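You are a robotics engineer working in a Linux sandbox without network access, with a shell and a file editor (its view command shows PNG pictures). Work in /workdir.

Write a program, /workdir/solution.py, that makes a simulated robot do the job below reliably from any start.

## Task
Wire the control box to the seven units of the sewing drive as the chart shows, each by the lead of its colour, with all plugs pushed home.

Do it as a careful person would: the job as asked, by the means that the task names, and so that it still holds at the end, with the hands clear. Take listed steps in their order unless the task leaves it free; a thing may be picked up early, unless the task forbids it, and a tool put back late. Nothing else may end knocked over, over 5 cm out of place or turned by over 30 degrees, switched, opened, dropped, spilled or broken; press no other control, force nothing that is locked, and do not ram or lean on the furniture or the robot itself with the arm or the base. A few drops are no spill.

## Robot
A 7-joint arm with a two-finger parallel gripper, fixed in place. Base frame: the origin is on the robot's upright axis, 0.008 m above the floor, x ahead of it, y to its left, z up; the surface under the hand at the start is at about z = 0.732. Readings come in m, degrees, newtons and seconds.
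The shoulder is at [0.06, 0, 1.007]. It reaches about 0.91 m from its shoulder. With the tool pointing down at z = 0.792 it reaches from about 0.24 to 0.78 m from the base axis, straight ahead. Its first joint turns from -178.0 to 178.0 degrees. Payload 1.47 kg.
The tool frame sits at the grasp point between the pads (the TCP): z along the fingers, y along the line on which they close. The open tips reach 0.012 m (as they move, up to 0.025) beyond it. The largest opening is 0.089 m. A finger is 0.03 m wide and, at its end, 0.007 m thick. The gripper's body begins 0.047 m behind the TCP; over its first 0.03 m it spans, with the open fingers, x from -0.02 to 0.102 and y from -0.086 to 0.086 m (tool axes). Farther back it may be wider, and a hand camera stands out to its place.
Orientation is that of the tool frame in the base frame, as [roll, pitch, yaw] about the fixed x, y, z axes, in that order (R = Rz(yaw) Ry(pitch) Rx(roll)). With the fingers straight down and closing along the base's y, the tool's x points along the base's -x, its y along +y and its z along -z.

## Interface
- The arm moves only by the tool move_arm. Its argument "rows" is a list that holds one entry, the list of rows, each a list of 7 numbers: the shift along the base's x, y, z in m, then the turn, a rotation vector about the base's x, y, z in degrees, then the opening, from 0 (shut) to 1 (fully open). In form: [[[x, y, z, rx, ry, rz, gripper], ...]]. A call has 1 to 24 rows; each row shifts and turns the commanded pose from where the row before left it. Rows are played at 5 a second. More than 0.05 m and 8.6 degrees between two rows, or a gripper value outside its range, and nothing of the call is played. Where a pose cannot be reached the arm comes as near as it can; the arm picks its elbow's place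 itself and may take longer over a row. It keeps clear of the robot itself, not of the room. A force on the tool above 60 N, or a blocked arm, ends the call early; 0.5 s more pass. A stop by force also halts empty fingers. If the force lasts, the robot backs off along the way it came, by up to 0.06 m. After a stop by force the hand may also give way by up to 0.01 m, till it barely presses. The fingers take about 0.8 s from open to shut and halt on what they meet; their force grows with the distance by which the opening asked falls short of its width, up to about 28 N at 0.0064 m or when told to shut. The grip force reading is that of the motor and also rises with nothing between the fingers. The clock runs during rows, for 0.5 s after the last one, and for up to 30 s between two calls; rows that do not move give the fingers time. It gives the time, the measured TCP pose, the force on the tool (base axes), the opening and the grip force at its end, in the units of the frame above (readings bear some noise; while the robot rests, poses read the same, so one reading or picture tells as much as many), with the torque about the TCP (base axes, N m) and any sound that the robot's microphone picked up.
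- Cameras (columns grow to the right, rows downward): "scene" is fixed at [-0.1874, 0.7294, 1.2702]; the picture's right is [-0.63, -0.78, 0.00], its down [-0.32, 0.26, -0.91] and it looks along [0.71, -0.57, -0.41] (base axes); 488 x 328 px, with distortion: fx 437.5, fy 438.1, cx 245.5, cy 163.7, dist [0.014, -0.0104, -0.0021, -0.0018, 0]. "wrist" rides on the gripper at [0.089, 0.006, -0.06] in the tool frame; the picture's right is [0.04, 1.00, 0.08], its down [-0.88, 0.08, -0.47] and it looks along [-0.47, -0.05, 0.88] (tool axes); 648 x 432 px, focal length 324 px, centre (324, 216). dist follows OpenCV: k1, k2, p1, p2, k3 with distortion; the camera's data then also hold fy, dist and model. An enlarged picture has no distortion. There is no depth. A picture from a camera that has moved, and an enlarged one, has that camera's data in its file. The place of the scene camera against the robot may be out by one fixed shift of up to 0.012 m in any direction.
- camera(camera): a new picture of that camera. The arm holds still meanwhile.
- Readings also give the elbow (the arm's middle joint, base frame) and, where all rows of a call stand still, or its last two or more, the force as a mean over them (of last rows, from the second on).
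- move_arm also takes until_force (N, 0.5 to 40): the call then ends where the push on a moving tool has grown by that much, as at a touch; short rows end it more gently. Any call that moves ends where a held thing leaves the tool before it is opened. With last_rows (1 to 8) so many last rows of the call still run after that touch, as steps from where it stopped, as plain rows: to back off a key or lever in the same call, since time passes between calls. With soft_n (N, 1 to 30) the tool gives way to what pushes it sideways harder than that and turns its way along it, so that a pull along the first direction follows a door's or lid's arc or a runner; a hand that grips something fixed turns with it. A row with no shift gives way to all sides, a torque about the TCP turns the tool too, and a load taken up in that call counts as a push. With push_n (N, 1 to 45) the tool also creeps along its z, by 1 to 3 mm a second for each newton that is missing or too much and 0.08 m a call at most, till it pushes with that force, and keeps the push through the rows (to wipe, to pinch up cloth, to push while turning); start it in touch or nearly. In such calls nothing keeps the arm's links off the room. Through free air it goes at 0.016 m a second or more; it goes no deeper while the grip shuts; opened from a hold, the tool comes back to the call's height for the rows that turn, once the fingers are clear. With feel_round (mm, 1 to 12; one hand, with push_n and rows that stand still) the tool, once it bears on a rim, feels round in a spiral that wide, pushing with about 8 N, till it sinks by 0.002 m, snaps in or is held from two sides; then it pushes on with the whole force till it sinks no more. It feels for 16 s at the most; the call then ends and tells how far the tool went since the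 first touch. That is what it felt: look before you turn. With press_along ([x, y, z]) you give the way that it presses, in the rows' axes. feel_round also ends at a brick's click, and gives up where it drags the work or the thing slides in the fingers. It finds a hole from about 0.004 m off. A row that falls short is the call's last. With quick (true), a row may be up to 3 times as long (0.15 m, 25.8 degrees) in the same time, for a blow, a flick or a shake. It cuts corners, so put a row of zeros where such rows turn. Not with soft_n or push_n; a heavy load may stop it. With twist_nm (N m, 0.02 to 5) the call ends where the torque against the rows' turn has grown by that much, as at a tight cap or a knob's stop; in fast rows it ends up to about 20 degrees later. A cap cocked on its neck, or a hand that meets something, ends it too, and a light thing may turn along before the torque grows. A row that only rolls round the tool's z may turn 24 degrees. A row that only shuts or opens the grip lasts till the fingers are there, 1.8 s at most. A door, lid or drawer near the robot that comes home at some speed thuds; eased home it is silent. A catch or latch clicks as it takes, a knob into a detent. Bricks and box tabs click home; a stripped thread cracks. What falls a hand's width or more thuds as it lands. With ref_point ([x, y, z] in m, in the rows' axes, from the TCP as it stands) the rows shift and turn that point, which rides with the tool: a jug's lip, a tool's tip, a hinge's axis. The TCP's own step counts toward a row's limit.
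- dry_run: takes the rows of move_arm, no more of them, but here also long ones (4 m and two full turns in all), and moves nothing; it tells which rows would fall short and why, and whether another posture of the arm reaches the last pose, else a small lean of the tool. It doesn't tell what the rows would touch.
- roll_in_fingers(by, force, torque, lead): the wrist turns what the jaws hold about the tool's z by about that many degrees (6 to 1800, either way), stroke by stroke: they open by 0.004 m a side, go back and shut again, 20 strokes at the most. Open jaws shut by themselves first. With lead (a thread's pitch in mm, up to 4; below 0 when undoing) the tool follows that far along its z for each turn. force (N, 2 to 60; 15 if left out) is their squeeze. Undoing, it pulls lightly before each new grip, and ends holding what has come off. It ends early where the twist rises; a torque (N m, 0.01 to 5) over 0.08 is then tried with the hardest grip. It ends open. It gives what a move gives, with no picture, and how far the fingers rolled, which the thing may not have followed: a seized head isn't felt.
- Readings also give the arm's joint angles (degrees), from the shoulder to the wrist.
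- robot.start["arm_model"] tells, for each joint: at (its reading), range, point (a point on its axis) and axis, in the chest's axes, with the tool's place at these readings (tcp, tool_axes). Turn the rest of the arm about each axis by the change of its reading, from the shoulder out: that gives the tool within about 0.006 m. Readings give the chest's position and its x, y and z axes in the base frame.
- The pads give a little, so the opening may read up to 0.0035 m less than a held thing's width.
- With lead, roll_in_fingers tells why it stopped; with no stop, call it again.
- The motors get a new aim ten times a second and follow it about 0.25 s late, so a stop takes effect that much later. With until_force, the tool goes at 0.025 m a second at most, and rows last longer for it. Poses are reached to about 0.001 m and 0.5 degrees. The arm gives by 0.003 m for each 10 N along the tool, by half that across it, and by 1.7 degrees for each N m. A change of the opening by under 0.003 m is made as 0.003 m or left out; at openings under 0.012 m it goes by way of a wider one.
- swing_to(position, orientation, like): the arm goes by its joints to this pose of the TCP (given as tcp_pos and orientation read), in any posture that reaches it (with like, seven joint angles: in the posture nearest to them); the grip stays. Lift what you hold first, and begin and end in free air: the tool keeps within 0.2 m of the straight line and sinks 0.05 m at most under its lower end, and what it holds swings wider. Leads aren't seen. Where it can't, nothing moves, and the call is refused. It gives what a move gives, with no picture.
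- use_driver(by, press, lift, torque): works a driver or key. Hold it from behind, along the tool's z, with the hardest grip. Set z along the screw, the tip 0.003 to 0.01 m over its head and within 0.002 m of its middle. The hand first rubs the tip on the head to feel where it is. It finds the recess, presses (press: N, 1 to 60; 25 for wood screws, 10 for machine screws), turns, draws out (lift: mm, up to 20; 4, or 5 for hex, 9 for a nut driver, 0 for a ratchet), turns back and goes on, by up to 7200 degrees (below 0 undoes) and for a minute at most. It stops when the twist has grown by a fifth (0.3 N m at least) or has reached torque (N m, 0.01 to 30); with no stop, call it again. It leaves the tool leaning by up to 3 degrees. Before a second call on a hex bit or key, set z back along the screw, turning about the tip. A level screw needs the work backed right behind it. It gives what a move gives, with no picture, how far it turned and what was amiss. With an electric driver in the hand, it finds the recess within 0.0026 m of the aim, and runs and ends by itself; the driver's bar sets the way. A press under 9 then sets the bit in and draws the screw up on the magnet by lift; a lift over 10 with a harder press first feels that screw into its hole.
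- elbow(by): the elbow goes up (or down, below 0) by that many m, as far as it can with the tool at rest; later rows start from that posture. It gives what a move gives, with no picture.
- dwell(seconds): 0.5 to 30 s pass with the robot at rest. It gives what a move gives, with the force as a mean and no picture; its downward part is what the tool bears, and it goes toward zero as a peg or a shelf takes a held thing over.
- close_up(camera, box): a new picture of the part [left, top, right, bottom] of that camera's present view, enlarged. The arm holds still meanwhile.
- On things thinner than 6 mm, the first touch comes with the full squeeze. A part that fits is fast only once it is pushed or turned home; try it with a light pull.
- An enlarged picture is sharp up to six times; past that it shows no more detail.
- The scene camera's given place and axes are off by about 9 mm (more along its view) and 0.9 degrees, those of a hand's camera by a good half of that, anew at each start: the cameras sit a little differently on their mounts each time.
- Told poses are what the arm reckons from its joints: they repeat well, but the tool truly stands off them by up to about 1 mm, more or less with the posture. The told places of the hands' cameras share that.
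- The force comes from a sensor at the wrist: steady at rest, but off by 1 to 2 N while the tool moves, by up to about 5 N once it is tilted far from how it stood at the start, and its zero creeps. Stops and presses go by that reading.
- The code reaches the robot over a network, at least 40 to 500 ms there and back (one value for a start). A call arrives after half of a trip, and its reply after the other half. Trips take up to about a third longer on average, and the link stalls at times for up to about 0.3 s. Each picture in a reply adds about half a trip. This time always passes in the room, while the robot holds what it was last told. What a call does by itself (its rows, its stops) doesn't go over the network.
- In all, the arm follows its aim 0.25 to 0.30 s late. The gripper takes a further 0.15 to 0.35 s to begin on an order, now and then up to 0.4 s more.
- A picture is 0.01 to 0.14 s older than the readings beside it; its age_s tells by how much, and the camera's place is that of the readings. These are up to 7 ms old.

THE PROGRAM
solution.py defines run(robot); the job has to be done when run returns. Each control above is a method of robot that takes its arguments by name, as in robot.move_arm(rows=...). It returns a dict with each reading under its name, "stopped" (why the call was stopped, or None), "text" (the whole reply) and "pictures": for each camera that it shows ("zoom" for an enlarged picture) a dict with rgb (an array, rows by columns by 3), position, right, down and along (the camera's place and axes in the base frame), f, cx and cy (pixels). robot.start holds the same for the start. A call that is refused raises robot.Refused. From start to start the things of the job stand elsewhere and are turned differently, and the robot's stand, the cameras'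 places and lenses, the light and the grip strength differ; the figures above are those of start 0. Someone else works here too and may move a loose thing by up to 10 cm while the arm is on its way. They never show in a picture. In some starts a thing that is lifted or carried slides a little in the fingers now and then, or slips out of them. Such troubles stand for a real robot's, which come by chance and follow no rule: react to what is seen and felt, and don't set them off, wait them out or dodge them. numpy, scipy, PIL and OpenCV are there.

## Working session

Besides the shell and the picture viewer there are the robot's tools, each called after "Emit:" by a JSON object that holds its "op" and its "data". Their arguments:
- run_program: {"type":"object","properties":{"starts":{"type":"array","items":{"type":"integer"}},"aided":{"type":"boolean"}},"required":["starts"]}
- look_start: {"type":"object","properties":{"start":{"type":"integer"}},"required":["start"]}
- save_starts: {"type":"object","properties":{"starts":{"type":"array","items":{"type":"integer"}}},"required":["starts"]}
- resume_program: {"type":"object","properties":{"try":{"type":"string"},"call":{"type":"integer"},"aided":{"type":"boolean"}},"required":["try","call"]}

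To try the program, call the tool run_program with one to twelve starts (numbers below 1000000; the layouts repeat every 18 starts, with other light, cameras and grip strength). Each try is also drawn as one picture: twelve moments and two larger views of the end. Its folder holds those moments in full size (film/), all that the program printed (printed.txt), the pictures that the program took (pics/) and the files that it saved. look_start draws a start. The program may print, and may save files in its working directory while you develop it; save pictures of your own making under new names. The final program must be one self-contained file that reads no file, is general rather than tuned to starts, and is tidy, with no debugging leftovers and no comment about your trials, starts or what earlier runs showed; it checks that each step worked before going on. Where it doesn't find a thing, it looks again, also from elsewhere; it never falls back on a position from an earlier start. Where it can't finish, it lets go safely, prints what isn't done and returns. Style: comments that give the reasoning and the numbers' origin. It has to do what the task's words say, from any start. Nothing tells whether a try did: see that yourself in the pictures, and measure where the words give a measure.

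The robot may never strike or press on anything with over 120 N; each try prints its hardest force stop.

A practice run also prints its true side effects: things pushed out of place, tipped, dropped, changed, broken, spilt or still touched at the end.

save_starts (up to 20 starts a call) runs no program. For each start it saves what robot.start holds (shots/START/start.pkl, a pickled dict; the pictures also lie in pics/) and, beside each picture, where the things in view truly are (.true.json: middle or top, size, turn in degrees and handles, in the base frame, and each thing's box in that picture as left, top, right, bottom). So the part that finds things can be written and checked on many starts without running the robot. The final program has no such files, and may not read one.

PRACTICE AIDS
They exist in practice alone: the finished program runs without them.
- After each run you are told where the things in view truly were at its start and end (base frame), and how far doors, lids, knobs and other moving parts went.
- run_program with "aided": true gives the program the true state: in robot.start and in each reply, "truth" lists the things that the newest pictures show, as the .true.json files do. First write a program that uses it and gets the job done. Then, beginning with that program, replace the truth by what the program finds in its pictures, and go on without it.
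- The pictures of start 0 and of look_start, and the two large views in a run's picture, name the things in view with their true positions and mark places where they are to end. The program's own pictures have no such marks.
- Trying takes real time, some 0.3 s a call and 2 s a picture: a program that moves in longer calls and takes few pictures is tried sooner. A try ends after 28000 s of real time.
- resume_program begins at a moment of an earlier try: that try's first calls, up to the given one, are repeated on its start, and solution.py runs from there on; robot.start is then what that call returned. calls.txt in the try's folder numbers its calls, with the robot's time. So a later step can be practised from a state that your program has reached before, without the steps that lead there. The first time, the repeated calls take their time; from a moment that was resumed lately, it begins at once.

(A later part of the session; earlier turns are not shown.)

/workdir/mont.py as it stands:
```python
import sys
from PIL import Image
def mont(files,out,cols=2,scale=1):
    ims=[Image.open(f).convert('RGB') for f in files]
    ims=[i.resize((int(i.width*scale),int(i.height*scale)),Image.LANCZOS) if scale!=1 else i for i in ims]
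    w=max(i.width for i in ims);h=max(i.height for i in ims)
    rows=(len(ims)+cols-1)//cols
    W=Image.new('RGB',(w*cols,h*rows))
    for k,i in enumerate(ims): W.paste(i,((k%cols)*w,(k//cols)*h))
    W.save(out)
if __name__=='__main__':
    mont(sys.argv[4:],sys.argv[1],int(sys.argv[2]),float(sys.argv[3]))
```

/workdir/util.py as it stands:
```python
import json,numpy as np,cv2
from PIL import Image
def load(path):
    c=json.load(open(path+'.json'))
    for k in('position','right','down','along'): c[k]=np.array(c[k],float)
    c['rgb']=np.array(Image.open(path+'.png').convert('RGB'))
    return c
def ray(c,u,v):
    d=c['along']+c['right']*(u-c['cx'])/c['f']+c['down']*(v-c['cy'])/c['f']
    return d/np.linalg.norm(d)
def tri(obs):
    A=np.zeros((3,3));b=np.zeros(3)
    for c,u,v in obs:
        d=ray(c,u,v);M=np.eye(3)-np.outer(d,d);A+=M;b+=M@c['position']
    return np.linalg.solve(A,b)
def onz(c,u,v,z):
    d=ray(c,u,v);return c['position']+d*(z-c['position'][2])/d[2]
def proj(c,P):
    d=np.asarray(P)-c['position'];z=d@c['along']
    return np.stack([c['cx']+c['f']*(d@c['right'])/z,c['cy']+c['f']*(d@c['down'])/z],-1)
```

```bash
cd /workdir
cat > kin.py <<'EOF'
import numpy as np,pickle
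from scipy.spatial.transform import Rotation as Rot
from scipy.optimize import least_squares
S=pickle.load(open('shots/0/start.pkl','rb'))
M=S['arm_model'];chest=np.array(S['chest position'])
def fk(q,all=False):
    R=np.eye(3);t=np.zeros(3);pts=[]
    for a,p,q0,qi in zip(M['axis'],M['point'],M['at'],q):
        a=np.array(a);p=np.array(p);pts.append(R@p+t+chest)
        Ri=Rot.from_rotvec(a/np.linalg.norm(a)*np.radians(qi-q0)).as_matrix()
        t=t+R@(p-Ri@p);R=R@Ri
    T=np.array(M['tool_axes']).T
    if all: return R@np.array(M['tcp'])+t+chest,R@T,np.array(pts)
    return R@np.array(M['tcp'])+t+chest,R@T
def Rt(yaw,pitch=0):
    return Rot.from_euler('z',yaw,degrees=True).as_matrix()@Rot.from_euler('y',-pitch,degrees=True).as_matrix()@np.diag([-1,1,-1.])
def ik(p,R,q0,w=1e-4,fix=None):
    def f(q):
        a,B=fk(q)
        r=[*(a-p)*10,*Rot.from_matrix(B@R.T).as_rotvec(),*(w*(q-np.array(q0)))]
        if fix: r.append((q[fix[0]]-fix[1])*.01)
        return r
    s=least_squares(f,q0);return s.x,np.abs(s.fun[:6]).max()
if __name__=='__main__':
    np.set_printoptions(precision=3,suppress=True,linewidth=150)
    print(fk([69.1, -46.8, -91.2, 143.2, -60.9, 55.9, -157.4]))
    print(fk([0]*7,True))
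    for p in ([.3,0,.76],[.45,0,.76],[.6,0,.8],[.7,0,.8],[.75,0,.8],[.4,0,1.05],[.45,0,.9]):
        q,e=ik(np.array(p),Rt(0),[0,20,0,110,0,50,-180]);print(p,q,round(e,4))
        for j5 in (180,150,120):
            q,e=ik(np.array(p),Rt(0),[0,20,0,110,j5,-50,0],fix=(4,j5));print('   flip',q,round(e,4),fk(q,True)[2][3])
EOF
python3 kin.py
```

```text
(array([ 0.41 , -0.132,  0.8  ]), array([[-1.   , -0.001,  0.001],
       [-0.001,  1.   ,  0.008],
       [-0.001,  0.008, -1.   ]]))
(array([-0.041, -0.   ,  1.889]), array([[-1., -0.,  0.],
       [ 0., -1., -0.],
       [ 0., -0.,  1.]]), array([[ 0.06 , -0.   ,  1.007],
       [ 0.06 , -0.   ,  1.007],
       [ 0.06 , -0.   ,  1.3  ],
       [ 0.113, -0.   ,  1.3  ],
       [ 0.035, -0.   ,  1.643],
       [ 0.035, -0.   ,  1.643],
       [-0.041, -0.   ,  1.74 ]]))
[0.3, 0, 0.76] [   0.035  -14.69     0.003  175.174    0.016   19.507 -179.976] 0.0001
   flip [  0.11   10.12   -0.055 145.344 180.    -24.533   0.059] 0.0 [ 0.163 -0.     1.286]
   flip [-47.88   15.62   57.254 147.584 150.016 -27.002  35.594] 0.0002 [ 0.164 -0.049  1.281]
   flip [-66.699  33.438  82.846 153.117 120.014 -39.18   68.054] 0.0001 [ 0.174 -0.133  1.248]
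[0.45, 0, 0.76] [   0.014    9.849    0.01   145.745    0.009   24.396 -179.985] 0.0
   flip [  0.049  30.965  -0.015 111.5   180.    -37.53    0.04 ] 0.0 [ 0.256 -0.     1.231]
   flip [-25.094  34.914  34.718 113.425 150.009 -40.74   28.131] 0.0001 [ 0.257 -0.059  1.222]
   flip [-45.908  50.706  65.208 118.05  120.015 -54.258  53.297] 0.0001 [ 0.262 -0.14   1.175]
[0.6, 0, 0.8] [   0.011   26.       0.008  111.564    0.003   42.424 -179.987] 0.0
   flip [  0.03   56.561  -0.004  58.984 180.    -64.444   0.032] 0.0001 [ 0.333 -0.     1.125]
   flip [-13.774  59.586  32.32   60.542 150.006 -67.308  16.537] 0.0001 [ 0.334 -0.038  1.117]
   flip [-25.229  70.038  63.904  64.043 120.012 -77.147  30.695] 0.0001 [ 0.336 -0.078  1.085]
[0.7, 0, 0.8] [   0.011   43.63     0.007   81.904    0.002   54.451 -179.988] 0.0
   flip [  0.025  75.394  -0.001  22.947 179.997 -68.129   0.03 ] 0.2361 [ 0.357 -0.     1.03 ]
   flip [ -4.265  76.271  29.213  23.76  149.685 -69.541   7.596] 0.2341 [0.357 0.003 1.032]
   flip [ -8.254  79.46   58.609  25.52  119.658 -73.996  13.893] 0.23 [0.356 0.002 1.034]
[0.75, 0, 0.8] [   0.012   55.948    0.007   60.089    0.001   63.945 -179.989] 0.0001
   flip [  0.024  75.527  -0.001  22.932 179.994 -58.353   0.03 ] 0.4046 [ 0.357 -0.     1.029]
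   flip [ -4.03   76.278  28.022  23.804 149.429 -59.699   8.043] 0.4026 [0.357 0.004 1.031]
   flip [ -7.974  79.166  56.285  25.669 119.376 -63.99   14.686] 0.3984 [0.357 0.002 1.033]
[0.4, 0, 1.05] [   0.014  -27.193    0.011  129.097    0.006   78.085 -179.98 ] 0.0
   flip [  0.161   2.396  -0.122 100.472 179.999 -77.126   0.044] 0.0 [ 0.125 -0.     1.298]
   flip [-72.131  30.382 100.645 102.868 150.011 -84.211  33.503] 0.0001 [ 0.152 -0.117  1.265]
   flip [-231.169  -73.409  304.744  110.061  120.047 -114.533   70.798] 0.0002 [ 0.264 -0.185  1.119]
[0.45, 0, 0.9] [   0.016  -10.111    0.008  139.574    0.006   50.526 -179.983] 0.0
   flip [  0.057  17.335  -0.023 106.129 180.    -56.53    0.039] 0.0 [ 0.197 -0.     1.271]
   flip [-47.366  29.302  63.767 108.118 150.016 -61.528  28.548] 0.0001 [ 0.206 -0.089  1.251]
   flip [-56.892  59.016  93.585 113.028 120.02  -81.263  54.789] 0.0001 [ 0.24  -0.181  1.16 ]
```

```bash
cd /workdir && cat > xlib.py <<'EOF'
import numpy as np, time, pickle
from scipy.spatial.transform import Rotation as Rot
def Rt(yaw,pitch=0,roll=0):
    return Rot.from_euler('z',yaw,degrees=True).as_matrix()@Rot.from_euler('y',-pitch,degrees=True).as_matrix()@Rot.from_euler('x',roll,degrees=True).as_matrix()@np.diag([-1,1,-1.])
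class X:
    def __init__(s,robot): s.robot=robot; s.r=robot.start; s.g=1.0
    def pose(s): return np.array(s.r['tcp_pos']),Rot.from_euler('xyz',s.r['orientation'],degrees=True).as_matrix()
    def show(s,tag=''):
        r=s.r; print(tag,r['time'],r['tcp_pos'],r['orientation'],'F',r['contact_force'],'M',r['moment'],'w',r['grip_width'],r['finger_force'],r['joint angles'],r['stopped'],{k:v for k,v in r.items() if k not in('stopped','text','time','tcp_pos','orientation','contact_force','moment','grip_width','finger_force','joint angles','elbow','chest position','chest axes','truth','pictures','arm_model')})
    def rows(s,rows,**k):
        s.r=s.robot.move_arm(rows=[[list(map(float,r)) for r in rows]],**k); s.show('mv'); return s.r
    def go(s,p,R=None,g=None,step=0.04,hold=0,**k):
        if g is not None: s.g=g
        p0,R0=s.pose()
        if R is None: R=R0
        d=np.array(p)-p0; w=Rot.from_matrix(R@R0.T).as_rotvec(degrees=True)
        n=int(max(1,np.ceil(np.linalg.norm(d)/step),np.ceil(np.linalg.norm(w)/8)))
        return s.rows([list(d/n)+list(w/n)+[s.g]]*n+[[0]*6+[s.g]]*hold,**k)
    def grip(s,g):
        s.g=g; return s.rows([[0]*6+[g]]*2)
    def cam(s,c='wrist'): return s.robot.camera(camera=c)['pictures'][c]
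    def zoom(s,b,c='wrist'): return s.robot.close_up(camera=c,box=[int(round(x)) for x in b])['pictures']['zoom']
    def zoom_at(s,P,k,c='wrist',pic=None):
        pic=pic or s.cam(c)
        d=np.array(P)-pic['position'];z=d@pic['along'];u=pic['cx']+pic['f']*(d@pic['right'])/z;v=pic['cy']+pic['f']*(d@pic['down'])/z
        H,W=pic['rgb'].shape[:2];w=W/k;h=H/k
        l=np.clip(u-w/2,0,W-w);t=np.clip(v-h/2,0,H-h)
        return s.zoom([l,t,l+w,t+h],c)
    def swing(s,p,R,like=None):
        k={} if like is None else {'like':like}
        s.r=s.robot.swing_to(position=list(map(float,p)),orientation=list(map(float,Rot.from_matrix(R).as_euler('xyz',degrees=True))),**k); s.show('swing')
EOF
cat > mk.sh <<'EOF'
#!/bin/sh
cat xlib.py "$1" > solution.py
EOF
chmod +x mk.sh
cat > e1.py <<'EOF'
def run(robot):
    x=X(robot)
    sc=robot.start['pictures']['scene']
    P=np.array([0.25,0.42,1.05])
    x.swing(P,Rt(-39+180),like=[59,0,0,110,0,70,-80])
    for g in (1,0.27,0.13):
        x.grip(g); x.zoom_at(P+[0,0,.06],2,'scene',sc)
    x.go(P,Rt(-39+90))
    x.zoom_at(P+[0,0,.06],2,'scene',sc)
    x.rows([[0]*6+[x.g]]);x.rows([[0]*6+[x.g]])
    x.go([.4,.2,1.0],Rt(90))
    x.go([.66,-.05,.97],Rt(90),1)
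    x.go([.66,-.15,.97],Rt(180))
    x.go([.66,-.15,.97],Rt(-90))
    x.cam()
    x.go([.62,-.33,.95],Rt(-120)); x.cam()
    x.go([.66,-.25,.97],Rt(180)); x.cam()
    x.go([.60,.35,.97],Rt(180)); x.cam()
    x.go([.62,.30,.97],Rt(90)); x.cam()
EOF
./mk.sh e1.py
```

```text
(no output)
```

Emit:
{"op": "run_program", "data": {"starts": [0]}}

```text
start 0: the program crashed; ended at 0 s after 1 calls; force stops 0; side effects: none; picture: runs/003_start0/film.png
truly, at the start (base frame, m): blue lead middle [0.546, 0.271, 0.735]; blue plug middle [0.523, 0.527, 0.738], turned 4.0 degrees; blue plug middle [0.571, 0.018, 0.738], turned -167.0 degrees; green lead middle [0.526, 0.038, 0.735]; green plug middle [0.55, 0.294, 0.738], turned -12.0 degrees; green plug middle [0.506, -0.219, 0.738], turned 175.0 degrees; yellow lead middle [0.336, 0.111, 0.735]; yellow plug middle [0.335, 0.359, 0.738], turned 18.0 degrees; yellow plug middle [0.323, -0.125, 0.738], turned -138.0 degrees; red lead middle [0.477, 0.101, 0.737]; red plug middle [0.438, 0.344, 0.738], turned 18.0 degrees; red plug middle [0.41, -0.131, 0.738], turned 137.0 degrees; white lead middle [0.373, 0.014, 0.735]; white plug middle [0.393, 0.269, 0.738], turned -4.0 degrees; white plug middle [0.36, -0.242, 0.738], turned 178.0 degrees; orange lead middle [0.476, 0.194, 0.735]
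truly, at the end (base frame, m): blue lead middle [0.546, 0.271, 0.735]; blue plug middle [0.523, 0.527, 0.738], turned 4.0 degrees; blue plug middle [0.571, 0.018, 0.738], turned -167.0 degrees; green lead middle [0.526, 0.038, 0.735]; green plug middle [0.55, 0.294, 0.738], turned -12.0 degrees; green plug middle [0.506, -0.219, 0.738], turned 175.0 degrees; yellow lead middle [0.336, 0.111, 0.735]; yellow plug middle [0.335, 0.359, 0.738], turned 18.0 degrees; yellow plug middle [0.323, -0.125, 0.738], turned -138.0 degrees; red lead middle [0.477, 0.101, 0.737]; red plug middle [0.438, 0.344, 0.738], turned 18.0 degrees; red plug middle [0.41, -0.131, 0.738], turned 137.0 degrees; white lead middle [0.373, 0.014, 0.735]; white plug middle [0.393, 0.269, 0.738], turned -4.0 degrees; white plug middle [0.36, -0.242, 0.738], turned 178.0 degrees; orange lead middle [0.476, 0.194, 0.735]
Traceback (most recent call last):
  File "solution.py", line 36, in run
    x.swing(P,Rt(-39+180),like=[59,0,0,110,0,70,-80])
    ~~~~~~~^^^^^^^^^^^^^^^^^^^^^^^^^^^^^^^^^^^^^^^^^^
  File "solution.py", line 31, in swing
    s.r=s.robot.swing_to(position=list(map(float,p)),orientation=list(map(float,Rot.from_matrix(R).as_euler('xyz',degrees=True))),**k); s.show('swing')
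        ~~~~~~~~~~~~~~~~^^^^^^^^^^^^^^^^^^^^^^^^^^^^^^^^^^^^^^^^^^^^^^^^^^^^^^^^^^^^^^^^^^^^^^^^^^^^^^^^^^^^^^^^^^^^^^^^^^^^^^^^^^^^^^
Refused: it found no way there; nothing moved
```

```bash
cd /workdir && cat > e1.py <<'EOF'
def run(robot):
    x=X(robot)
    sc=robot.start['pictures']['scene']
    P=np.array([0.25,0.42,1.05])
    x.go(P,Rt(-39))
    for g in (1,0.27,0.13):
        x.grip(g); x.zoom_at(P+[0,0,.06],2,'scene',sc)
    x.go(P,Rt(-39-90))
    x.zoom_at(P+[0,0,.06],2,'scene',sc)
    x.rows([[0]*6+[x.g]]);x.rows([[0]*6+[x.g]])
    x.go([.45,.1,1.0],Rt(-120),1)
    x.go([.66,-.15,.97],Rt(-90))
    x.cam()
    x.go([.66,-.25,.97],Rt(180)); x.cam()
    x.go([.60,.35,.97],Rt(180)); x.cam()
    x.go([.62,.30,.97],Rt(90)); x.cam()
EOF
./mk.sh e1.py
```

```text
(no output)
```

Emit:
{"op": "run_program", "data": {"starts": [0], "aided": true}}

```text
start 0: the program ran to its end; ended at 32 s after 20 calls; force stops 0; side effects: none; picture: runs/004_start0/film.png
truly, at the start (base frame, m): blue lead middle [0.546, 0.271, 0.735]; blue plug middle [0.523, 0.527, 0.738], turned 4.0 degrees; blue plug middle [0.571, 0.018, 0.738], turned -167.0 degrees; green lead middle [0.526, 0.038, 0.735]; green plug middle [0.55, 0.294, 0.738], turned -12.0 degrees; green plug middle [0.506, -0.219, 0.738], turned 175.0 degrees; yellow lead middle [0.336, 0.111, 0.735]; yellow plug middle [0.335, 0.359, 0.738], turned 18.0 degrees; yellow plug middle [0.323, -0.125, 0.738], turned -138.0 degrees; red lead middle [0.477, 0.101, 0.737]; red plug middle [0.438, 0.344, 0.738], turned 18.0 degrees; red plug middle [0.41, -0.131, 0.738], turned 137.0 degrees; white lead middle [0.373, 0.014, 0.735]; white plug middle [0.393, 0.269, 0.738], turned -4.0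 degrees; white plug middle [0.36, -0.242, 0.738], turned 178.0 degrees; orange lead middle [0.476, 0.194, 0.735]
truly, at the end (base frame, m): blue lead middle [0.546, 0.271, 0.735]; blue plug middle [0.523, 0.527, 0.738], turned 4.0 degrees; blue plug middle [0.571, 0.018, 0.738], turned -167.0 degrees; green lead middle [0.526, 0.038, 0.735]; green plug middle [0.55, 0.294, 0.738], turned -12.0 degrees; green plug middle [0.506, -0.219, 0.738], turned 175.0 degrees; yellow lead middle [0.336, 0.111, 0.735]; yellow plug middle [0.335, 0.359, 0.738], turned 18.0 degrees; yellow plug middle [0.323, -0.125, 0.738], turned -138.0 degrees; red lead middle [0.477, 0.101, 0.737]; red plug middle [0.438, 0.344, 0.738], turned 18.0 degrees; red plug middle [0.41, -0.131, 0.738], turned 137.0 degrees; white lead middle [0.373, 0.014, 0.735]; white plug middle [0.393, 0.269, 0.738], turned -4.0 degrees; white plug middle [0.36, -0.242, 0.738], turned 178.0 degrees; orange lead middle [0.476, 0.194, 0.735]
] M [0.03, 0.01, 0.0] w 0.0888 0.1 [84.7, -3.9, -18.3, 107.4, -1.4, 76.4, -74.2] None {'mean force': [0.05, -0.1, 0.01], "joints allow a turn about the tool's z of": [250.0, -100.0]}
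mv 6.5 [0.2494, 0.4197, 1.0503] [180.0, 0.1, 141.0] F [0.0, -0.1, 0.0] M [0.04, 0.0, 0.0] w 0.024 0.2 [84.7, -3.9, -18.2, 107.4, -1.4, 76.4, -74.2] None {'mean force': [0.1, -0.1, 0.01], "joints allow a turn about the tool's z of": [250.0, -100.0]}
mv 8.5 [0.2494, 0.4197, 1.0503] [180.0, 0.1, 141.0] F [-0.2, -0.2, 0.2] M [0.05, -0.02, 0.01] w 0.012 0.0 [84.7, -3.9, -18.2, 107.4, -1.4, 76.4, -74.2] None {'mean force': [0.08, -0.12, 0.05], "joints allow a turn about the tool's z of": [250.0, -100.0]}
mv 12.1 [0.2497, 0.4194, 1.0508] [179.9, -0.2, 50.9] F [0.2, -0.1, 0.1] M [0.03, 0.03, 0.0] w 0.012 0.0 [78.5, -4.0, -12.3, 107.6, -1.0, 76.2, 15.5] None {"joints allow a turn about the tool's z of": [160.0, -190.0]}
mv 13.5 [0.2496, 0.4195, 1.0508] [179.9, -0.2, 51.1] F [0.2, -0.3, -0.1] M [0.05, 0.03, -0.01] w 0.012 0.0 [78.6, -4.0, -12.3, 107.6, -1.0, 76.2, 15.4] None {'mean force': [0.18, -0.16, -0.03], "joints allow a turn about the tool's z of": [160.0, -190.0]}
mv 14.5 [0.2496, 0.4191, 1.0508] [179.9, -0.2, 51.1] F [0.0, -0.2, 0.1] M [0.05, 0.01, 0.0] w 0.012 0.1 [78.6, -4.0, -12.3, 107.6, -1.0, 76.2, 15.4] None {'mean force': [0.16, -0.16, -0.03], "joints allow a turn about the tool's z of": [160.0, -190.0]}
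mv 17.4 [0.4495, 0.1, 0.999] [-179.9, -0.1, 59.9] F [0.0, 0.1, 0.1] M [-0.01, 0.0, 0.0] w 0.0888 0.0 [61.9, -19.6, -42.3, 125.9, -13.8, 69.4, -33.7] None {"joints allow a turn about the tool's z of": [220.0, -180.0]}
mv 20.0 [0.6611, -0.1496, 0.9711] [179.8, 0.0, 90.1] F [0.3, 0.3, 0.0] M [-0.03, 0.03, 0.01] w 0.0888 0.0 [18.3, 38.8, -49.2, 74.3, 29.0, 79.3, -119.8] None {"joints allow a turn about the tool's z of": [310.0, -60.0]}
mv 23.6 [0.6588, -0.2511, 0.9693] [-179.9, 0.3, -0.1] F [0.0, 0.3, 0.1] M [-0.03, 0.02, 0.01] w 0.0888 0.1 [7.1, 51.5, -59.7, 59.8, 42.5, 88.7, -41.1] None {"joints allow a turn about the tool's z of": [220.0, -140.0]}
mv 28.0 [0.5997, 0.3504, 0.9699] [180.0, 0.1, -0.1] F [0.3, 0.0, -0.1] M [0.01, 0.03, 0.0] w 0.0888 0.1 [65.4, 51.0, -62.3, 62.9, 43.5, 88.1, 13.5] None {"joints allow a turn about the tool's z of": [170.0, -200.0]}
mv 31.6 [0.62, 0.3004, 0.969] [-180.0, -0.3, -90.1] F [0.1, 0.0, -0.1] M [0.01, 0.02, 0.01] w 0.0888 0.1 [65.7, 55.8, -74.1, 65.7, 52.4, 91.5, 94.5] None {"joints allow a turn about the tool's z of": [80.0, -290.0]}
```

```bash
cd /workdir && D=$(ls -d runs/* | tail -1); python3 mont.py v/m.png 2 1 $(ls $D/pics/*.png | sed -n 3,10p); ls $D/pics/*.png; cat $D/printed.txt
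```

```text
runs/004_start0/pics/000_scene.png
runs/004_start0/pics/000_wrist.png
runs/004_start0/pics/003_zoom.png
runs/004_start0/pics/006_zoom.png
runs/004_start0/pics/008_zoom.png
runs/004_start0/pics/011_zoom.png
runs/004_start0/pics/017_wrist.png
runs/004_start0/pics/020_wrist.png
runs/004_start0/pics/022_wrist.png
runs/004_start0/pics/025_wrist.png
mv 2.9 [0.2492, 0.4201, 1.0501] [-179.9, 0.2, 140.9] F [0.2, -0.1, 0.0] M [0.03, 0.03, 0.01] w 0.0888 0.0 [84.7, -3.7, -18.2, 107.2, -1.4, 76.5, -74.0] None {"joints allow a turn about the tool's z of": [250.0, -100.0]}
mv 4.1 [0.2494, 0.4197, 1.0503] [180.0, 0.1, 141.0] F [0.0, -0.1, 0.0] M [0.03, 0.01, 0.0] w 0.0888 0.1 [84.7, -3.9, -18.3, 107.4, -1.4, 76.4, -74.2] None {'mean force': [0.05, -0.1, 0.01], "joints allow a turn about the tool's z of": [250.0, -100.0]}
mv 6.5 [0.2494, 0.4197, 1.0503] [180.0, 0.1, 141.0] F [0.0, -0.1, 0.0] M [0.04, 0.0, 0.0] w 0.024 0.2 [84.7, -3.9, -18.2, 107.4, -1.4, 76.4, -74.2] None {'mean force': [0.1, -0.1, 0.01], "joints allow a turn about the tool's z of": [250.0, -100.0]}
mv 8.5 [0.2494, 0.4197, 1.0503] [180.0, 0.1, 141.0] F [-0.2, -0.2, 0.2] M [0.05, -0.02, 0.01] w 0.012 0.0 [84.7, -3.9, -18.2, 107.4, -1.4, 76.4, -74.2] None {'mean force': [0.08, -0.12, 0.05], "joints allow a turn about the tool's z of": [250.0, -100.0]}
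mv 12.1 [0.2497, 0.4194, 1.0508] [179.9, -0.2, 50.9] F [0.2, -0.1, 0.1] M [0.03, 0.03, 0.0] w 0.012 0.0 [78.5, -4.0, -12.3, 107.6, -1.0, 76.2, 15.5] None {"joints allow a turn about the tool's z of": [160.0, -190.0]}
mv 13.5 [0.2496, 0.4195, 1.0508] [179.9, -0.2, 51.1] F [0.2, -0.3, -0.1] M [0.05, 0.03, -0.01] w 0.012 0.0 [78.6, -4.0, -12.3, 107.6, -1.0, 76.2, 15.4] None {'mean force': [0.18, -0.16, -0.03], "joints allow a turn about the tool's z of": [160.0, -190.0]}
mv 14.5 [0.2496, 0.4191, 1.0508] [179.9, -0.2, 51.1] F [0.0, -0.2, 0.1] M [0.05, 0.01, 0.0] w 0.012 0.1 [78.6, -4.0, -12.3, 107.6, -1.0, 76.2, 15.4] None {'mean force': [0.16, -0.16, -0.03], "joints allow a turn about the tool's z of": [160.0, -190.0]}
mv 17.4 [0.4495, 0.1, 0.999] [-179.9, -0.1, 59.9] F [0.0, 0.1, 0.1] M [-0.01, 0.0, 0.0] w 0.0888 0.0 [61.9, -19.6, -42.3, 125.9, -13.8, 69.4, -33.7] None {"joints allow a turn about the tool's z of": [220.0, -180.0]}
mv 20.0 [0.6611, -0.1496, 0.9711] [179.8, 0.0, 90.1] F [0.3, 0.3, 0.0] M [-0.03, 0.03, 0.01] w 0.0888 0.0 [18.3, 38.8, -49.2, 74.3, 29.0, 79.3, -119.8] None {"joints allow a turn about the tool's z of": [310.0, -60.0]}
mv 23.6 [0.6588, -0.2511, 0.9693] [-179.9, 0.3, -0.1] F [0.0, 0.3, 0.1] M [-0.03, 0.02, 0.01] w 0.0888 0.1 [7.1, 51.5, -59.7, 59.8, 42.5, 88.7, -41.1] None {"joints allow a turn about the tool's z of": [220.0, -140.0]}
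mv 28.0 [0.5997, 0.3504, 0.9699] [180.0, 0.1, -0.1] F [0.3, 0.0, -0.1] M [0.01, 0.03, 0.0] w 0.0888 0.1 [65.4, 51.0, -62.3, 62.9, 43.5, 88.1, 13.5] None {"joints allow a turn about the tool's z of": [170.0, -200.0]}
mv 31.6 [0.62, 0.3004, 0.969] [-180.0, -0.3, -90.1] F [0.1, 0.0, -0.1] M [0.01, 0.02, 0.01] w 0.0888 0.1 [65.7, 55.8, -74.1, 65.7, 52.4, 91.5, 94.5] None {"joints allow a turn about the tool's z of": [80.0, -290.0]}
```

View /workdir/v/m.png

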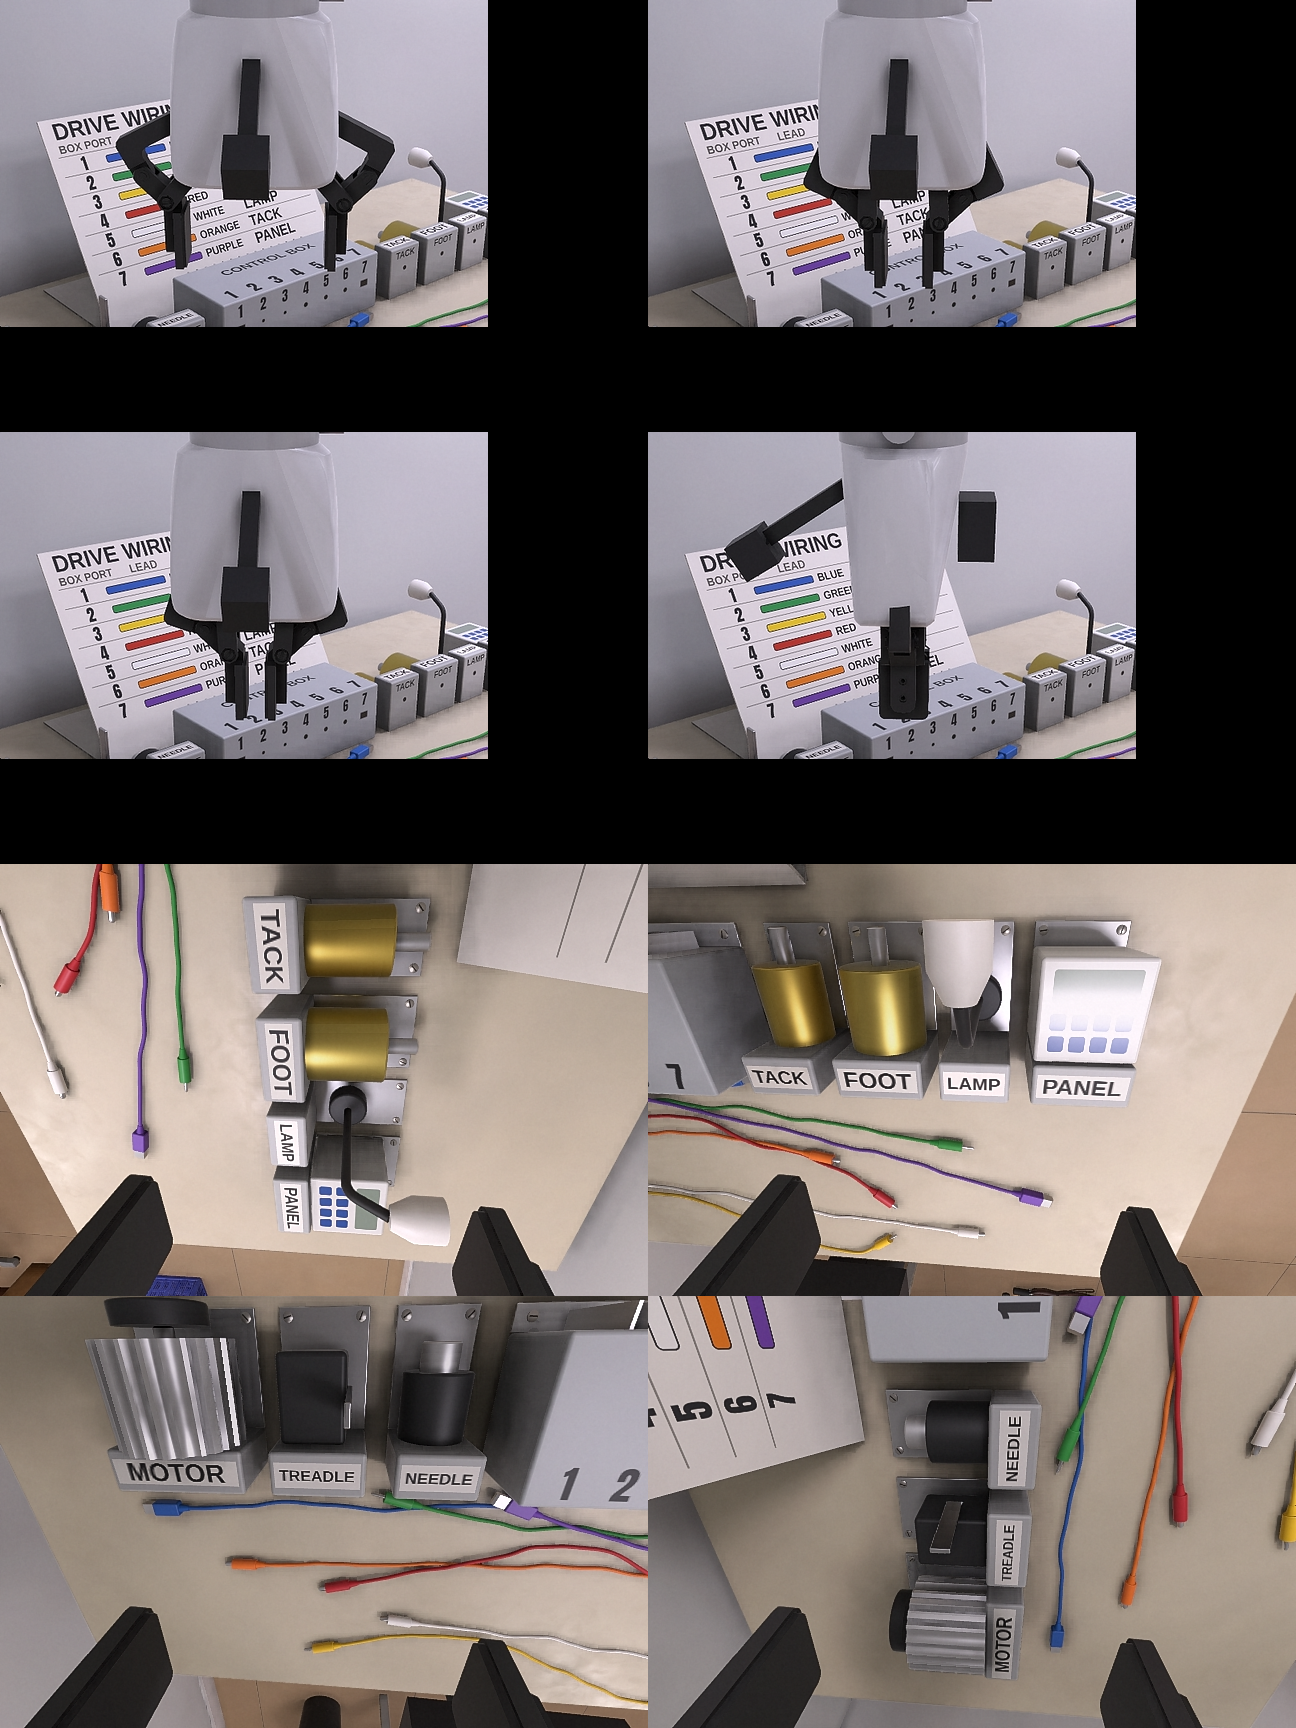

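```bash
cd /workdir && python3 -c "
from util import *
np.set_printoptions(precision=4,suppress=True)
P='runs/004_start0/pics/'
a=load(P+'017_wrist');b=load(P+'020_wrist');c=load(P+'022_wrist');d=load(P+'025_wrist')
w=load(P+'000_wrist'); s=load(P+'011_zoom')
print('lamp base',tri([(a,347,243),(b,322,133)]))
print('lamp knee',tri([(a,347,320),(b,318,178)]), tri([(a,347,320),(s,442,176)]))
print('lamp head',tri([(a,420,355),(b,310,95)]),tri([(a,420,355),(s,421,157)]))
print('lamp label',tri([(a,286,280),(b,326,220)]))
print('panel label',tri([(a,290,338),(b,435,224)]), 'panel screen',tri([(a,369,343),(b,449,118)]))
print('foot label',tri([(a,279,198),(b,229,217)]),'tack',tri([(a,271,83),(b,132,213)]))
print('lever',tri([(c,349,113),(d,293,253)]))
print('motor label',tri([(c,178,178),(d,355,346)]),'tread',tri([(c,316,180),(d,360,252)]),'needle',tri([(c,438,183),(d,365,143)]))
print('motor top',tri([(c,155,100),(d,297,350)]))
print('chart corner', tri([(d,215,145),(w,510,365)]))
print('box rear top corner',tri([(d,222,66),(c,514,37)]),'front',tri([(d,401,65),(c,534,210)]))
# gripper outline
g=load(P+'008_zoom')
for u,v in [(242,287),(272,287),(226,270),(287,270),(226,232),(219,222),(166,192),(346,195),(169,163),(178,188),(336,188)]:
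    r=ray(g,u,v);n=np.array([np.cos(np.radians(-39)),np.sin(np.radians(-39)),0]);p0=np.array([0.2494,0.4197,1.0503])-n*0.012
    X=g['position']+r*((p0-g['position'])@n)/(r@n);print(u,v,(X-p0)@np.cross([0,0,1],n),X[2]-p0[2])
print()
g=load(P+'011_zoom')
for u,v in [(232,286),(280,286),(205,190),(288,190),(100,148),(76,117),(105,90),(135,125),(310,128),(347,128),(347,62)]:
    r=ray(g,u,v);n=np.array([np.cos(np.radians(-39)),np.sin(np.radians(-39)),0]);p0=np.array([0.2494,0.4197,1.0503])-n*0.012
    X=g['position']+r*((p0-g['position'])@n)/(r@n);print(u,v,(X-p0)@np.cross([0,0,1],n),X[2]-p0[2])
"
```

```text
lamp base [ 0.6768 -0.2339  0.7583]
lamp knee [ 0.6767 -0.2398  0.8547] [ 0.6721 -0.2429  0.8613]
lamp head [ 0.7253 -0.2377  0.8816] [ 0.7231 -0.2498  0.879 ]
lamp label [ 0.624  -0.2434  0.8106]
panel label [ 0.6234 -0.3288  0.7994] panel screen [ 0.7045 -0.3214  0.8025]
foot label [ 0.6195 -0.1657  0.8097] tack [ 0.6162 -0.0847  0.8098]
lever [0.6512 0.3481 0.8331]
motor label [0.5924 0.475  0.8044] tread [0.5968 0.3681 0.798 ] needle [0.601  0.2753 0.7952]
motor top [0.6499 0.4772 0.8129]
chart corner [0.722  0.2971 0.7714]
box rear top corner [0.7046 0.2347 0.772 ] front [0.5917 0.219  0.823 ]
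242 287 0.0020658365914199995 -0.02128243472109337
272 287 -0.01763295776580672 -0.021249604799091104
226 270 0.012183509584174973 -0.009111718828297644
287 270 -0.02752271338235811 -0.009048888337747751
226 232 0.0113346110956784 0.017380996682698324
219 222 0.015565194993475496 0.024179739900275
166 192 0.04805235441110389 0.04415290604238109
346 195 -0.0646679383225592 0.04231618735424192
169 163 0.04506874488324228 0.0629527126095224
178 188 0.04039227261839699 0.046786495328972943
336 188 -0.058314279346808835 0.04690454001906286

232 286 0.0086121628097616 -0.020570534690534492
280 286 -0.022889945260808245 -0.020518190755252075
205 190 0.023570050180938783 0.04549590953196159
288 190 -0.028337774713161377 0.045558456965919536
100 148 0.08682969258954608 0.0724265222612428
76 117 0.09958569915042847 0.0916589915413033
105 90 0.08060724786863883 0.10798076194244643
135 125 0.06428967503352076 0.08677923550332034
310 128 -0.04180263894381159 0.08502685821718292
347 128 -0.0642428571654188 0.0850477785577255
347 62 -0.06327071199082636 0.12455476864627868
```

```bash
cd /workdir
cat > e2.py <<'EOF'
def run(robot):
    x=X(robot)
    S=np.array([0.593,0.093,0.777])
    p0=robot.start['pictures']['wrist'];P0,R0=x.pose()
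    tc=R0.T@(p0['position']-P0);ax=R0.T@p0['along']
    x.go([.40,.05,1.0],Rt(-30))
    x.r=robot.elbow(by=0.3);x.show('elbow')
    def view(T,az,el,yaw,dist):
        # camera looks at T along azimuth az, el from vertical
        d=np.array([np.sin(np.radians(el))*np.cos(np.radians(az)),np.sin(np.radians(el))*np.sin(np.radians(az)),-np.cos(np.radians(el))])
        R=Rt(yaw);a=R@ax
        R=Rot.align_vectors([d],[a])[0].as_matrix()@R
        x.go(T-d*dist-R@tc,R,hold=2)
        pic=x.cam();x.zoom_at(T,1.6,pic=pic)
    view(S,0,55,-20,.24)
    view(S,-25,45,-30,.24)
    view(S,20,45,-20,.24)
    view(S,0,30,-45,.24)
    view(S,0,35,-90,.24)
    view(S,-20,45,-100,.24)
    view(S,0,25,-135,.24)
    view(S,0,20,-180,.24)
    view(S,0,25,-225,.24)
    view(S,0,35,-270,.24)
    view(S,20,45,-260,.24)
    view(S,0,30,-315,.24)
    view(S,0,50,-335,.24)
EOF
./mk.sh e2.py
```

```text
(no output)
```

Emit:
{"op": "run_program", "data": {"starts": [0], "aided": true}}

```text
start 0: the program ran to its end; ended at 43 s after 41 calls; force stops 0; side effects: none; picture: runs/005_start0/film.png
truly, at the start (base frame, m): blue lead middle [0.546, 0.271, 0.735]; blue plug middle [0.523, 0.527, 0.738], turned 4.0 degrees; blue plug middle [0.571, 0.018, 0.738], turned -167.0 degrees; green lead middle [0.526, 0.038, 0.735]; green plug middle [0.55, 0.294, 0.738], turned -12.0 degrees; green plug middle [0.506, -0.219, 0.738], turned 175.0 degrees; yellow lead middle [0.336, 0.111, 0.735]; yellow plug middle [0.335, 0.359, 0.738], turned 18.0 degrees; yellow plug middle [0.323, -0.125, 0.738], turned -138.0 degrees; red lead middle [0.477, 0.101, 0.737]; red plug middle [0.438, 0.344, 0.738], turned 18.0 degrees; red plug middle [0.41, -0.131, 0.738], turned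 137.0 degrees; white lead middle [0.373, 0.014, 0.735]; white plug middle [0.393, 0.269, 0.738], turned -4.0 degrees; white plug middle [0.36, -0.242, 0.738], turned 178.0 degrees; orange lead middle [0.476, 0.194, 0.735]
truly, at the end (base frame, m): blue lead middle [0.546, 0.271, 0.735]; blue plug middle [0.523, 0.527, 0.738], turned 4.0 degrees; blue plug middle [0.571, 0.018, 0.738], turned -167.0 degrees; green lead middle [0.526, 0.038, 0.735]; green plug middle [0.55, 0.294, 0.738], turned -12.0 degrees; green plug middle [0.506, -0.219, 0.738], turned 175.0 degrees; yellow lead middle [0.336, 0.111, 0.735]; yellow plug middle [0.335, 0.359, 0.738], turned 18.0 degrees; yellow plug middle [0.323, -0.125, 0.738], turned -138.0 degrees; red lead middle [0.477, 0.101, 0.737]; red plug middle [0.438, 0.344, 0.738], turned 18.0 degrees; red plug middle [0.41, -0.131, 0.738], turned 137.0 degrees; white lead middle [0.373, 0.014, 0.735]; white plug middle [0.393, 0.269, 0.738], turned -4.0 degrees; white plug middle [0.36, -0.242, 0.738], turned 178.0 degrees; orange lead middle [0.476, 0.194, 0.735]
] w 0.0888 0.0 [99.7, -19.6, -95.6, 126.1, -0.4, 41.9, -143.6] None {'mean force': [-0.35, 0.69, 0.04], "joints allow a turn about the tool's z of": [330.0, -70.0]}
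mv 16.9 [0.5167, 0.0435, 0.9007] [140.0, -17.9, 114.9] F [-0.3, 1.6, 0.3] M [-0.19, 0.0, -0.14] w 0.0888 0.2 [73.8, -33.0, -77.5, 152.4, 14.0, 7.7, -131.4] None {'mean force': [-0.29, 1.58, 0.57], "joints allow a turn about the tool's z of": [340.0, -110.0]}
mv 19.5 [0.4941, 0.0807, 0.8928] [135.8, -5.1, 105.0] F [-0.2, 1.3, 0.7] M [-0.17, 0.05, -0.13] w 0.0888 0.0 [74.9, -18.9, -62.2, 164.1, 21.4, -21.0, -118.9] None {'mean force': [-0.53, 1.56, 0.8], "joints allow a turn about the tool's z of": [360.0, -110.0]}
mv 22.9 [0.5031, 0.0551, 0.8951] [150.3, -41.9, 65.5] F [-0.3, 2.0, 0.9] M [-0.24, 0.07, -0.22] w 0.0888 0.1 [85.2, -37.7, -76.2, 162.6, 34.2, -26.5, -96.0] None {'mean force': [-0.29, 1.95, 0.89], "joints allow a turn about the tool's z of": [340.0, -160.0]}
mv 26.3 [0.4967, 0.093, 0.8967] [176.7, -48.3, 0.1] F [0.1, 1.2, 1.2] M [-0.11, 0.13, -0.12] w 0.0888 0.1 [130.6, -33.6, -91.4, 152.6, 65.1, -61.1, -52.5] None {'mean force': [-0.2, 1.21, 1.09], "joints allow a turn about the tool's z of": [250.0, -300.0]}
mv 29.8 [0.5022, 0.1304, 0.8947] [-158.0, -42.3, -64.2] F [0.8, 0.8, 1.2] M [-0.02, 0.19, -0.12] w 0.0888 0.0 [166.1, -45.3, -111.1, 125.3, 85.6, -84.4, -18.5] None {'mean force': [0.34, 0.59, 1.12], "joints allow a turn about the tool's z of": [190.0, -150.0]}
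mv 33.2 [0.5158, 0.1419, 0.8994] [-146.6, -18.6, -113.1] F [0.4, 0.1, 1.0] M [0.06, 0.1, -0.03] w 0.0888 0.0 [171.4, -52.3, -111.8, 104.3, 96.8, -89.9, 14.0] None {'mean force': [0.46, 0.06, 1.0], "joints allow a turn about the tool's z of": [160.0, -190.0]}
mv 35.8 [0.492, 0.1061, 0.8916] [-141.8, -6.6, -103.6] F [0.2, 0.7, 0.9] M [-0.05, 0.09, -0.06] w 0.0888 0.1 [147.3, -41.2, -98.1, 134.5, 87.1, -72.1, 25.7] None {'mean force': [0.26, 0.61, 0.86], "joints allow a turn about the tool's z of": [150.0, -200.0]}
mv 39.2 [0.5533, 0.126, 0.9211] [-164.3, -4.6, -144.4] F [0.3, -0.6, 0.2] M [0.1, 0.05, 0.0] w 0.0888 0.2 [169.6, -60.1, -107.6, 73.2, 110.6, -93.6, 20.3] None {'mean force': [0.41, -0.42, 0.35], "joints allow a turn about the tool's z of": [160.0, -190.0]}
mv 42.0 [0.5111, 0.1115, 0.9054] [-165.6, 18.9, -159.6] F [0.1, 0.3, 0.9] M [-0.03, 0.06, -0.01] w 0.0888 0.1 [145.2, -41.7, -98.2, 116.0, 107.9, -66.0, 60.4] None {'mean force': [0.11, 0.37, 0.61], "joints allow a turn about the tool's z of": [130.0, -240.0]}
```

```bash
cd /workdir && D=$(ls -d runs/* | tail -1); python3 mont.py v/m.png 4 0.7 $(ls $D/pics/*zoom.png); cut -c1-190 $D/printed.txt
```

```text
mv 1.5 [0.4001, 0.0498, 0.9995] [-179.7, -0.2, 150.0] F [0.2, -0.1, 0.1] M [0.01, 0.01, -0.01] w 0.0888 0.0 [68.4, -41.0, -47.2, 134.2, -29.3, 78.4, -114.1] None {"joints allow a turn about 
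elbow 3.0 [0.3996, 0.0503, 0.9998] [-179.8, -0.2, 150.2] F [0.0, 0.1, 0.1] M [0.0, 0.01, 0.0] w 0.0888 0.0 [39.4, -29.0, -26.2, 135.8, -13.0, 71.4, -129.7] None {'out of reach, approached as
mv 5.2 [0.5024, 0.0817, 0.8993] [164.3, 25.6, 166.9] F [-0.2, 0.8, 0.7] M [-0.12, 0.02, -0.05] w 0.0888 0.0 [49.7, -14.5, -44.0, 153.7, -15.5, 8.2, -151.6] None {'mean force': [0.15, 0.98, 0
mv 7.8 [0.531, 0.1201, 0.9151] [175.0, 17.1, 153.2] F [0.0, 0.1, 0.8] M [-0.01, 0.03, 0.0] w 0.0888 0.1 [45.9, -3.0, -29.4, 134.2, -16.9, 33.4, -124.8] None {'mean force': [0.0, 0.1, 0.62], 
mv 10.9 [0.5335, 0.0442, 0.9099] [154.7, 11.5, 172.5] F [-0.4, 0.9, 0.0] M [-0.11, -0.03, -0.04] w 0.0888 0.1 [84.7, -26.5, -85.1, 135.8, -3.6, 33.1, -175.3] None {'mean force': [-0.22, 0.67
mv 13.7 [0.5546, 0.0621, 0.9225] [158.7, -3.5, 146.6] F [-0.4, 0.6, -0.1] M [-0.07, -0.06, -0.03] w 0.0888 0.0 [99.7, -19.6, -95.6, 126.1, -0.4, 41.9, -143.6] None {'mean force': [-0.35, 0.6
mv 16.9 [0.5167, 0.0435, 0.9007] [140.0, -17.9, 114.9] F [-0.3, 1.6, 0.3] M [-0.19, 0.0, -0.14] w 0.0888 0.2 [73.8, -33.0, -77.5, 152.4, 14.0, 7.7, -131.4] None {'mean force': [-0.29, 1.58, 
mv 19.5 [0.4941, 0.0807, 0.8928] [135.8, -5.1, 105.0] F [-0.2, 1.3, 0.7] M [-0.17, 0.05, -0.13] w 0.0888 0.0 [74.9, -18.9, -62.2, 164.1, 21.4, -21.0, -118.9] None {'mean force': [-0.53, 1.56
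mv 22.9 [0.5031, 0.0551, 0.8951] [150.3, -41.9, 65.5] F [-0.3, 2.0, 0.9] M [-0.24, 0.07, -0.22] w 0.0888 0.1 [85.2, -37.7, -76.2, 162.6, 34.2, -26.5, -96.0] None {'mean force': [-0.29, 1.95,
mv 26.3 [0.4967, 0.093, 0.8967] [176.7, -48.3, 0.1] F [0.1, 1.2, 1.2] M [-0.11, 0.13, -0.12] w 0.0888 0.1 [130.6, -33.6, -91.4, 152.6, 65.1, -61.1, -52.5] None {'mean force': [-0.2, 1.21, 1.
mv 29.8 [0.5022, 0.1304, 0.8947] [-158.0, -42.3, -64.2] F [0.8, 0.8, 1.2] M [-0.02, 0.19, -0.12] w 0.0888 0.0 [166.1, -45.3, -111.1, 125.3, 85.6, -84.4, -18.5] None {'mean force': [0.34, 0.5
mv 33.2 [0.5158, 0.1419, 0.8994] [-146.6, -18.6, -113.1] F [0.4, 0.1, 1.0] M [0.06, 0.1, -0.03] w 0.0888 0.0 [171.4, -52.3, -111.8, 104.3, 96.8, -89.9, 14.0] None {'mean force': [0.46, 0.06,
mv 35.8 [0.492, 0.1061, 0.8916] [-141.8, -6.6, -103.6] F [0.2, 0.7, 0.9] M [-0.05, 0.09, -0.06] w 0.0888 0.1 [147.3, -41.2, -98.1, 134.5, 87.1, -72.1, 25.7] None {'mean force': [0.26, 0.61, 
mv 39.2 [0.5533, 0.126, 0.9211] [-164.3, -4.6, -144.4] F [0.3, -0.6, 0.2] M [0.1, 0.05, 0.0] w 0.0888 0.2 [169.6, -60.1, -107.6, 73.2, 110.6, -93.6, 20.3] None {'mean force': [0.41, -0.42, 0
mv 42.0 [0.5111, 0.1115, 0.9054] [-165.6, 18.9, -159.6] F [0.1, 0.3, 0.9] M [-0.03, 0.06, -0.01] w 0.0888 0.1 [145.2, -41.7, -98.2, 116.0, 107.9, -66.0, 60.4] None {'mean force': [0.11, 0.37
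```

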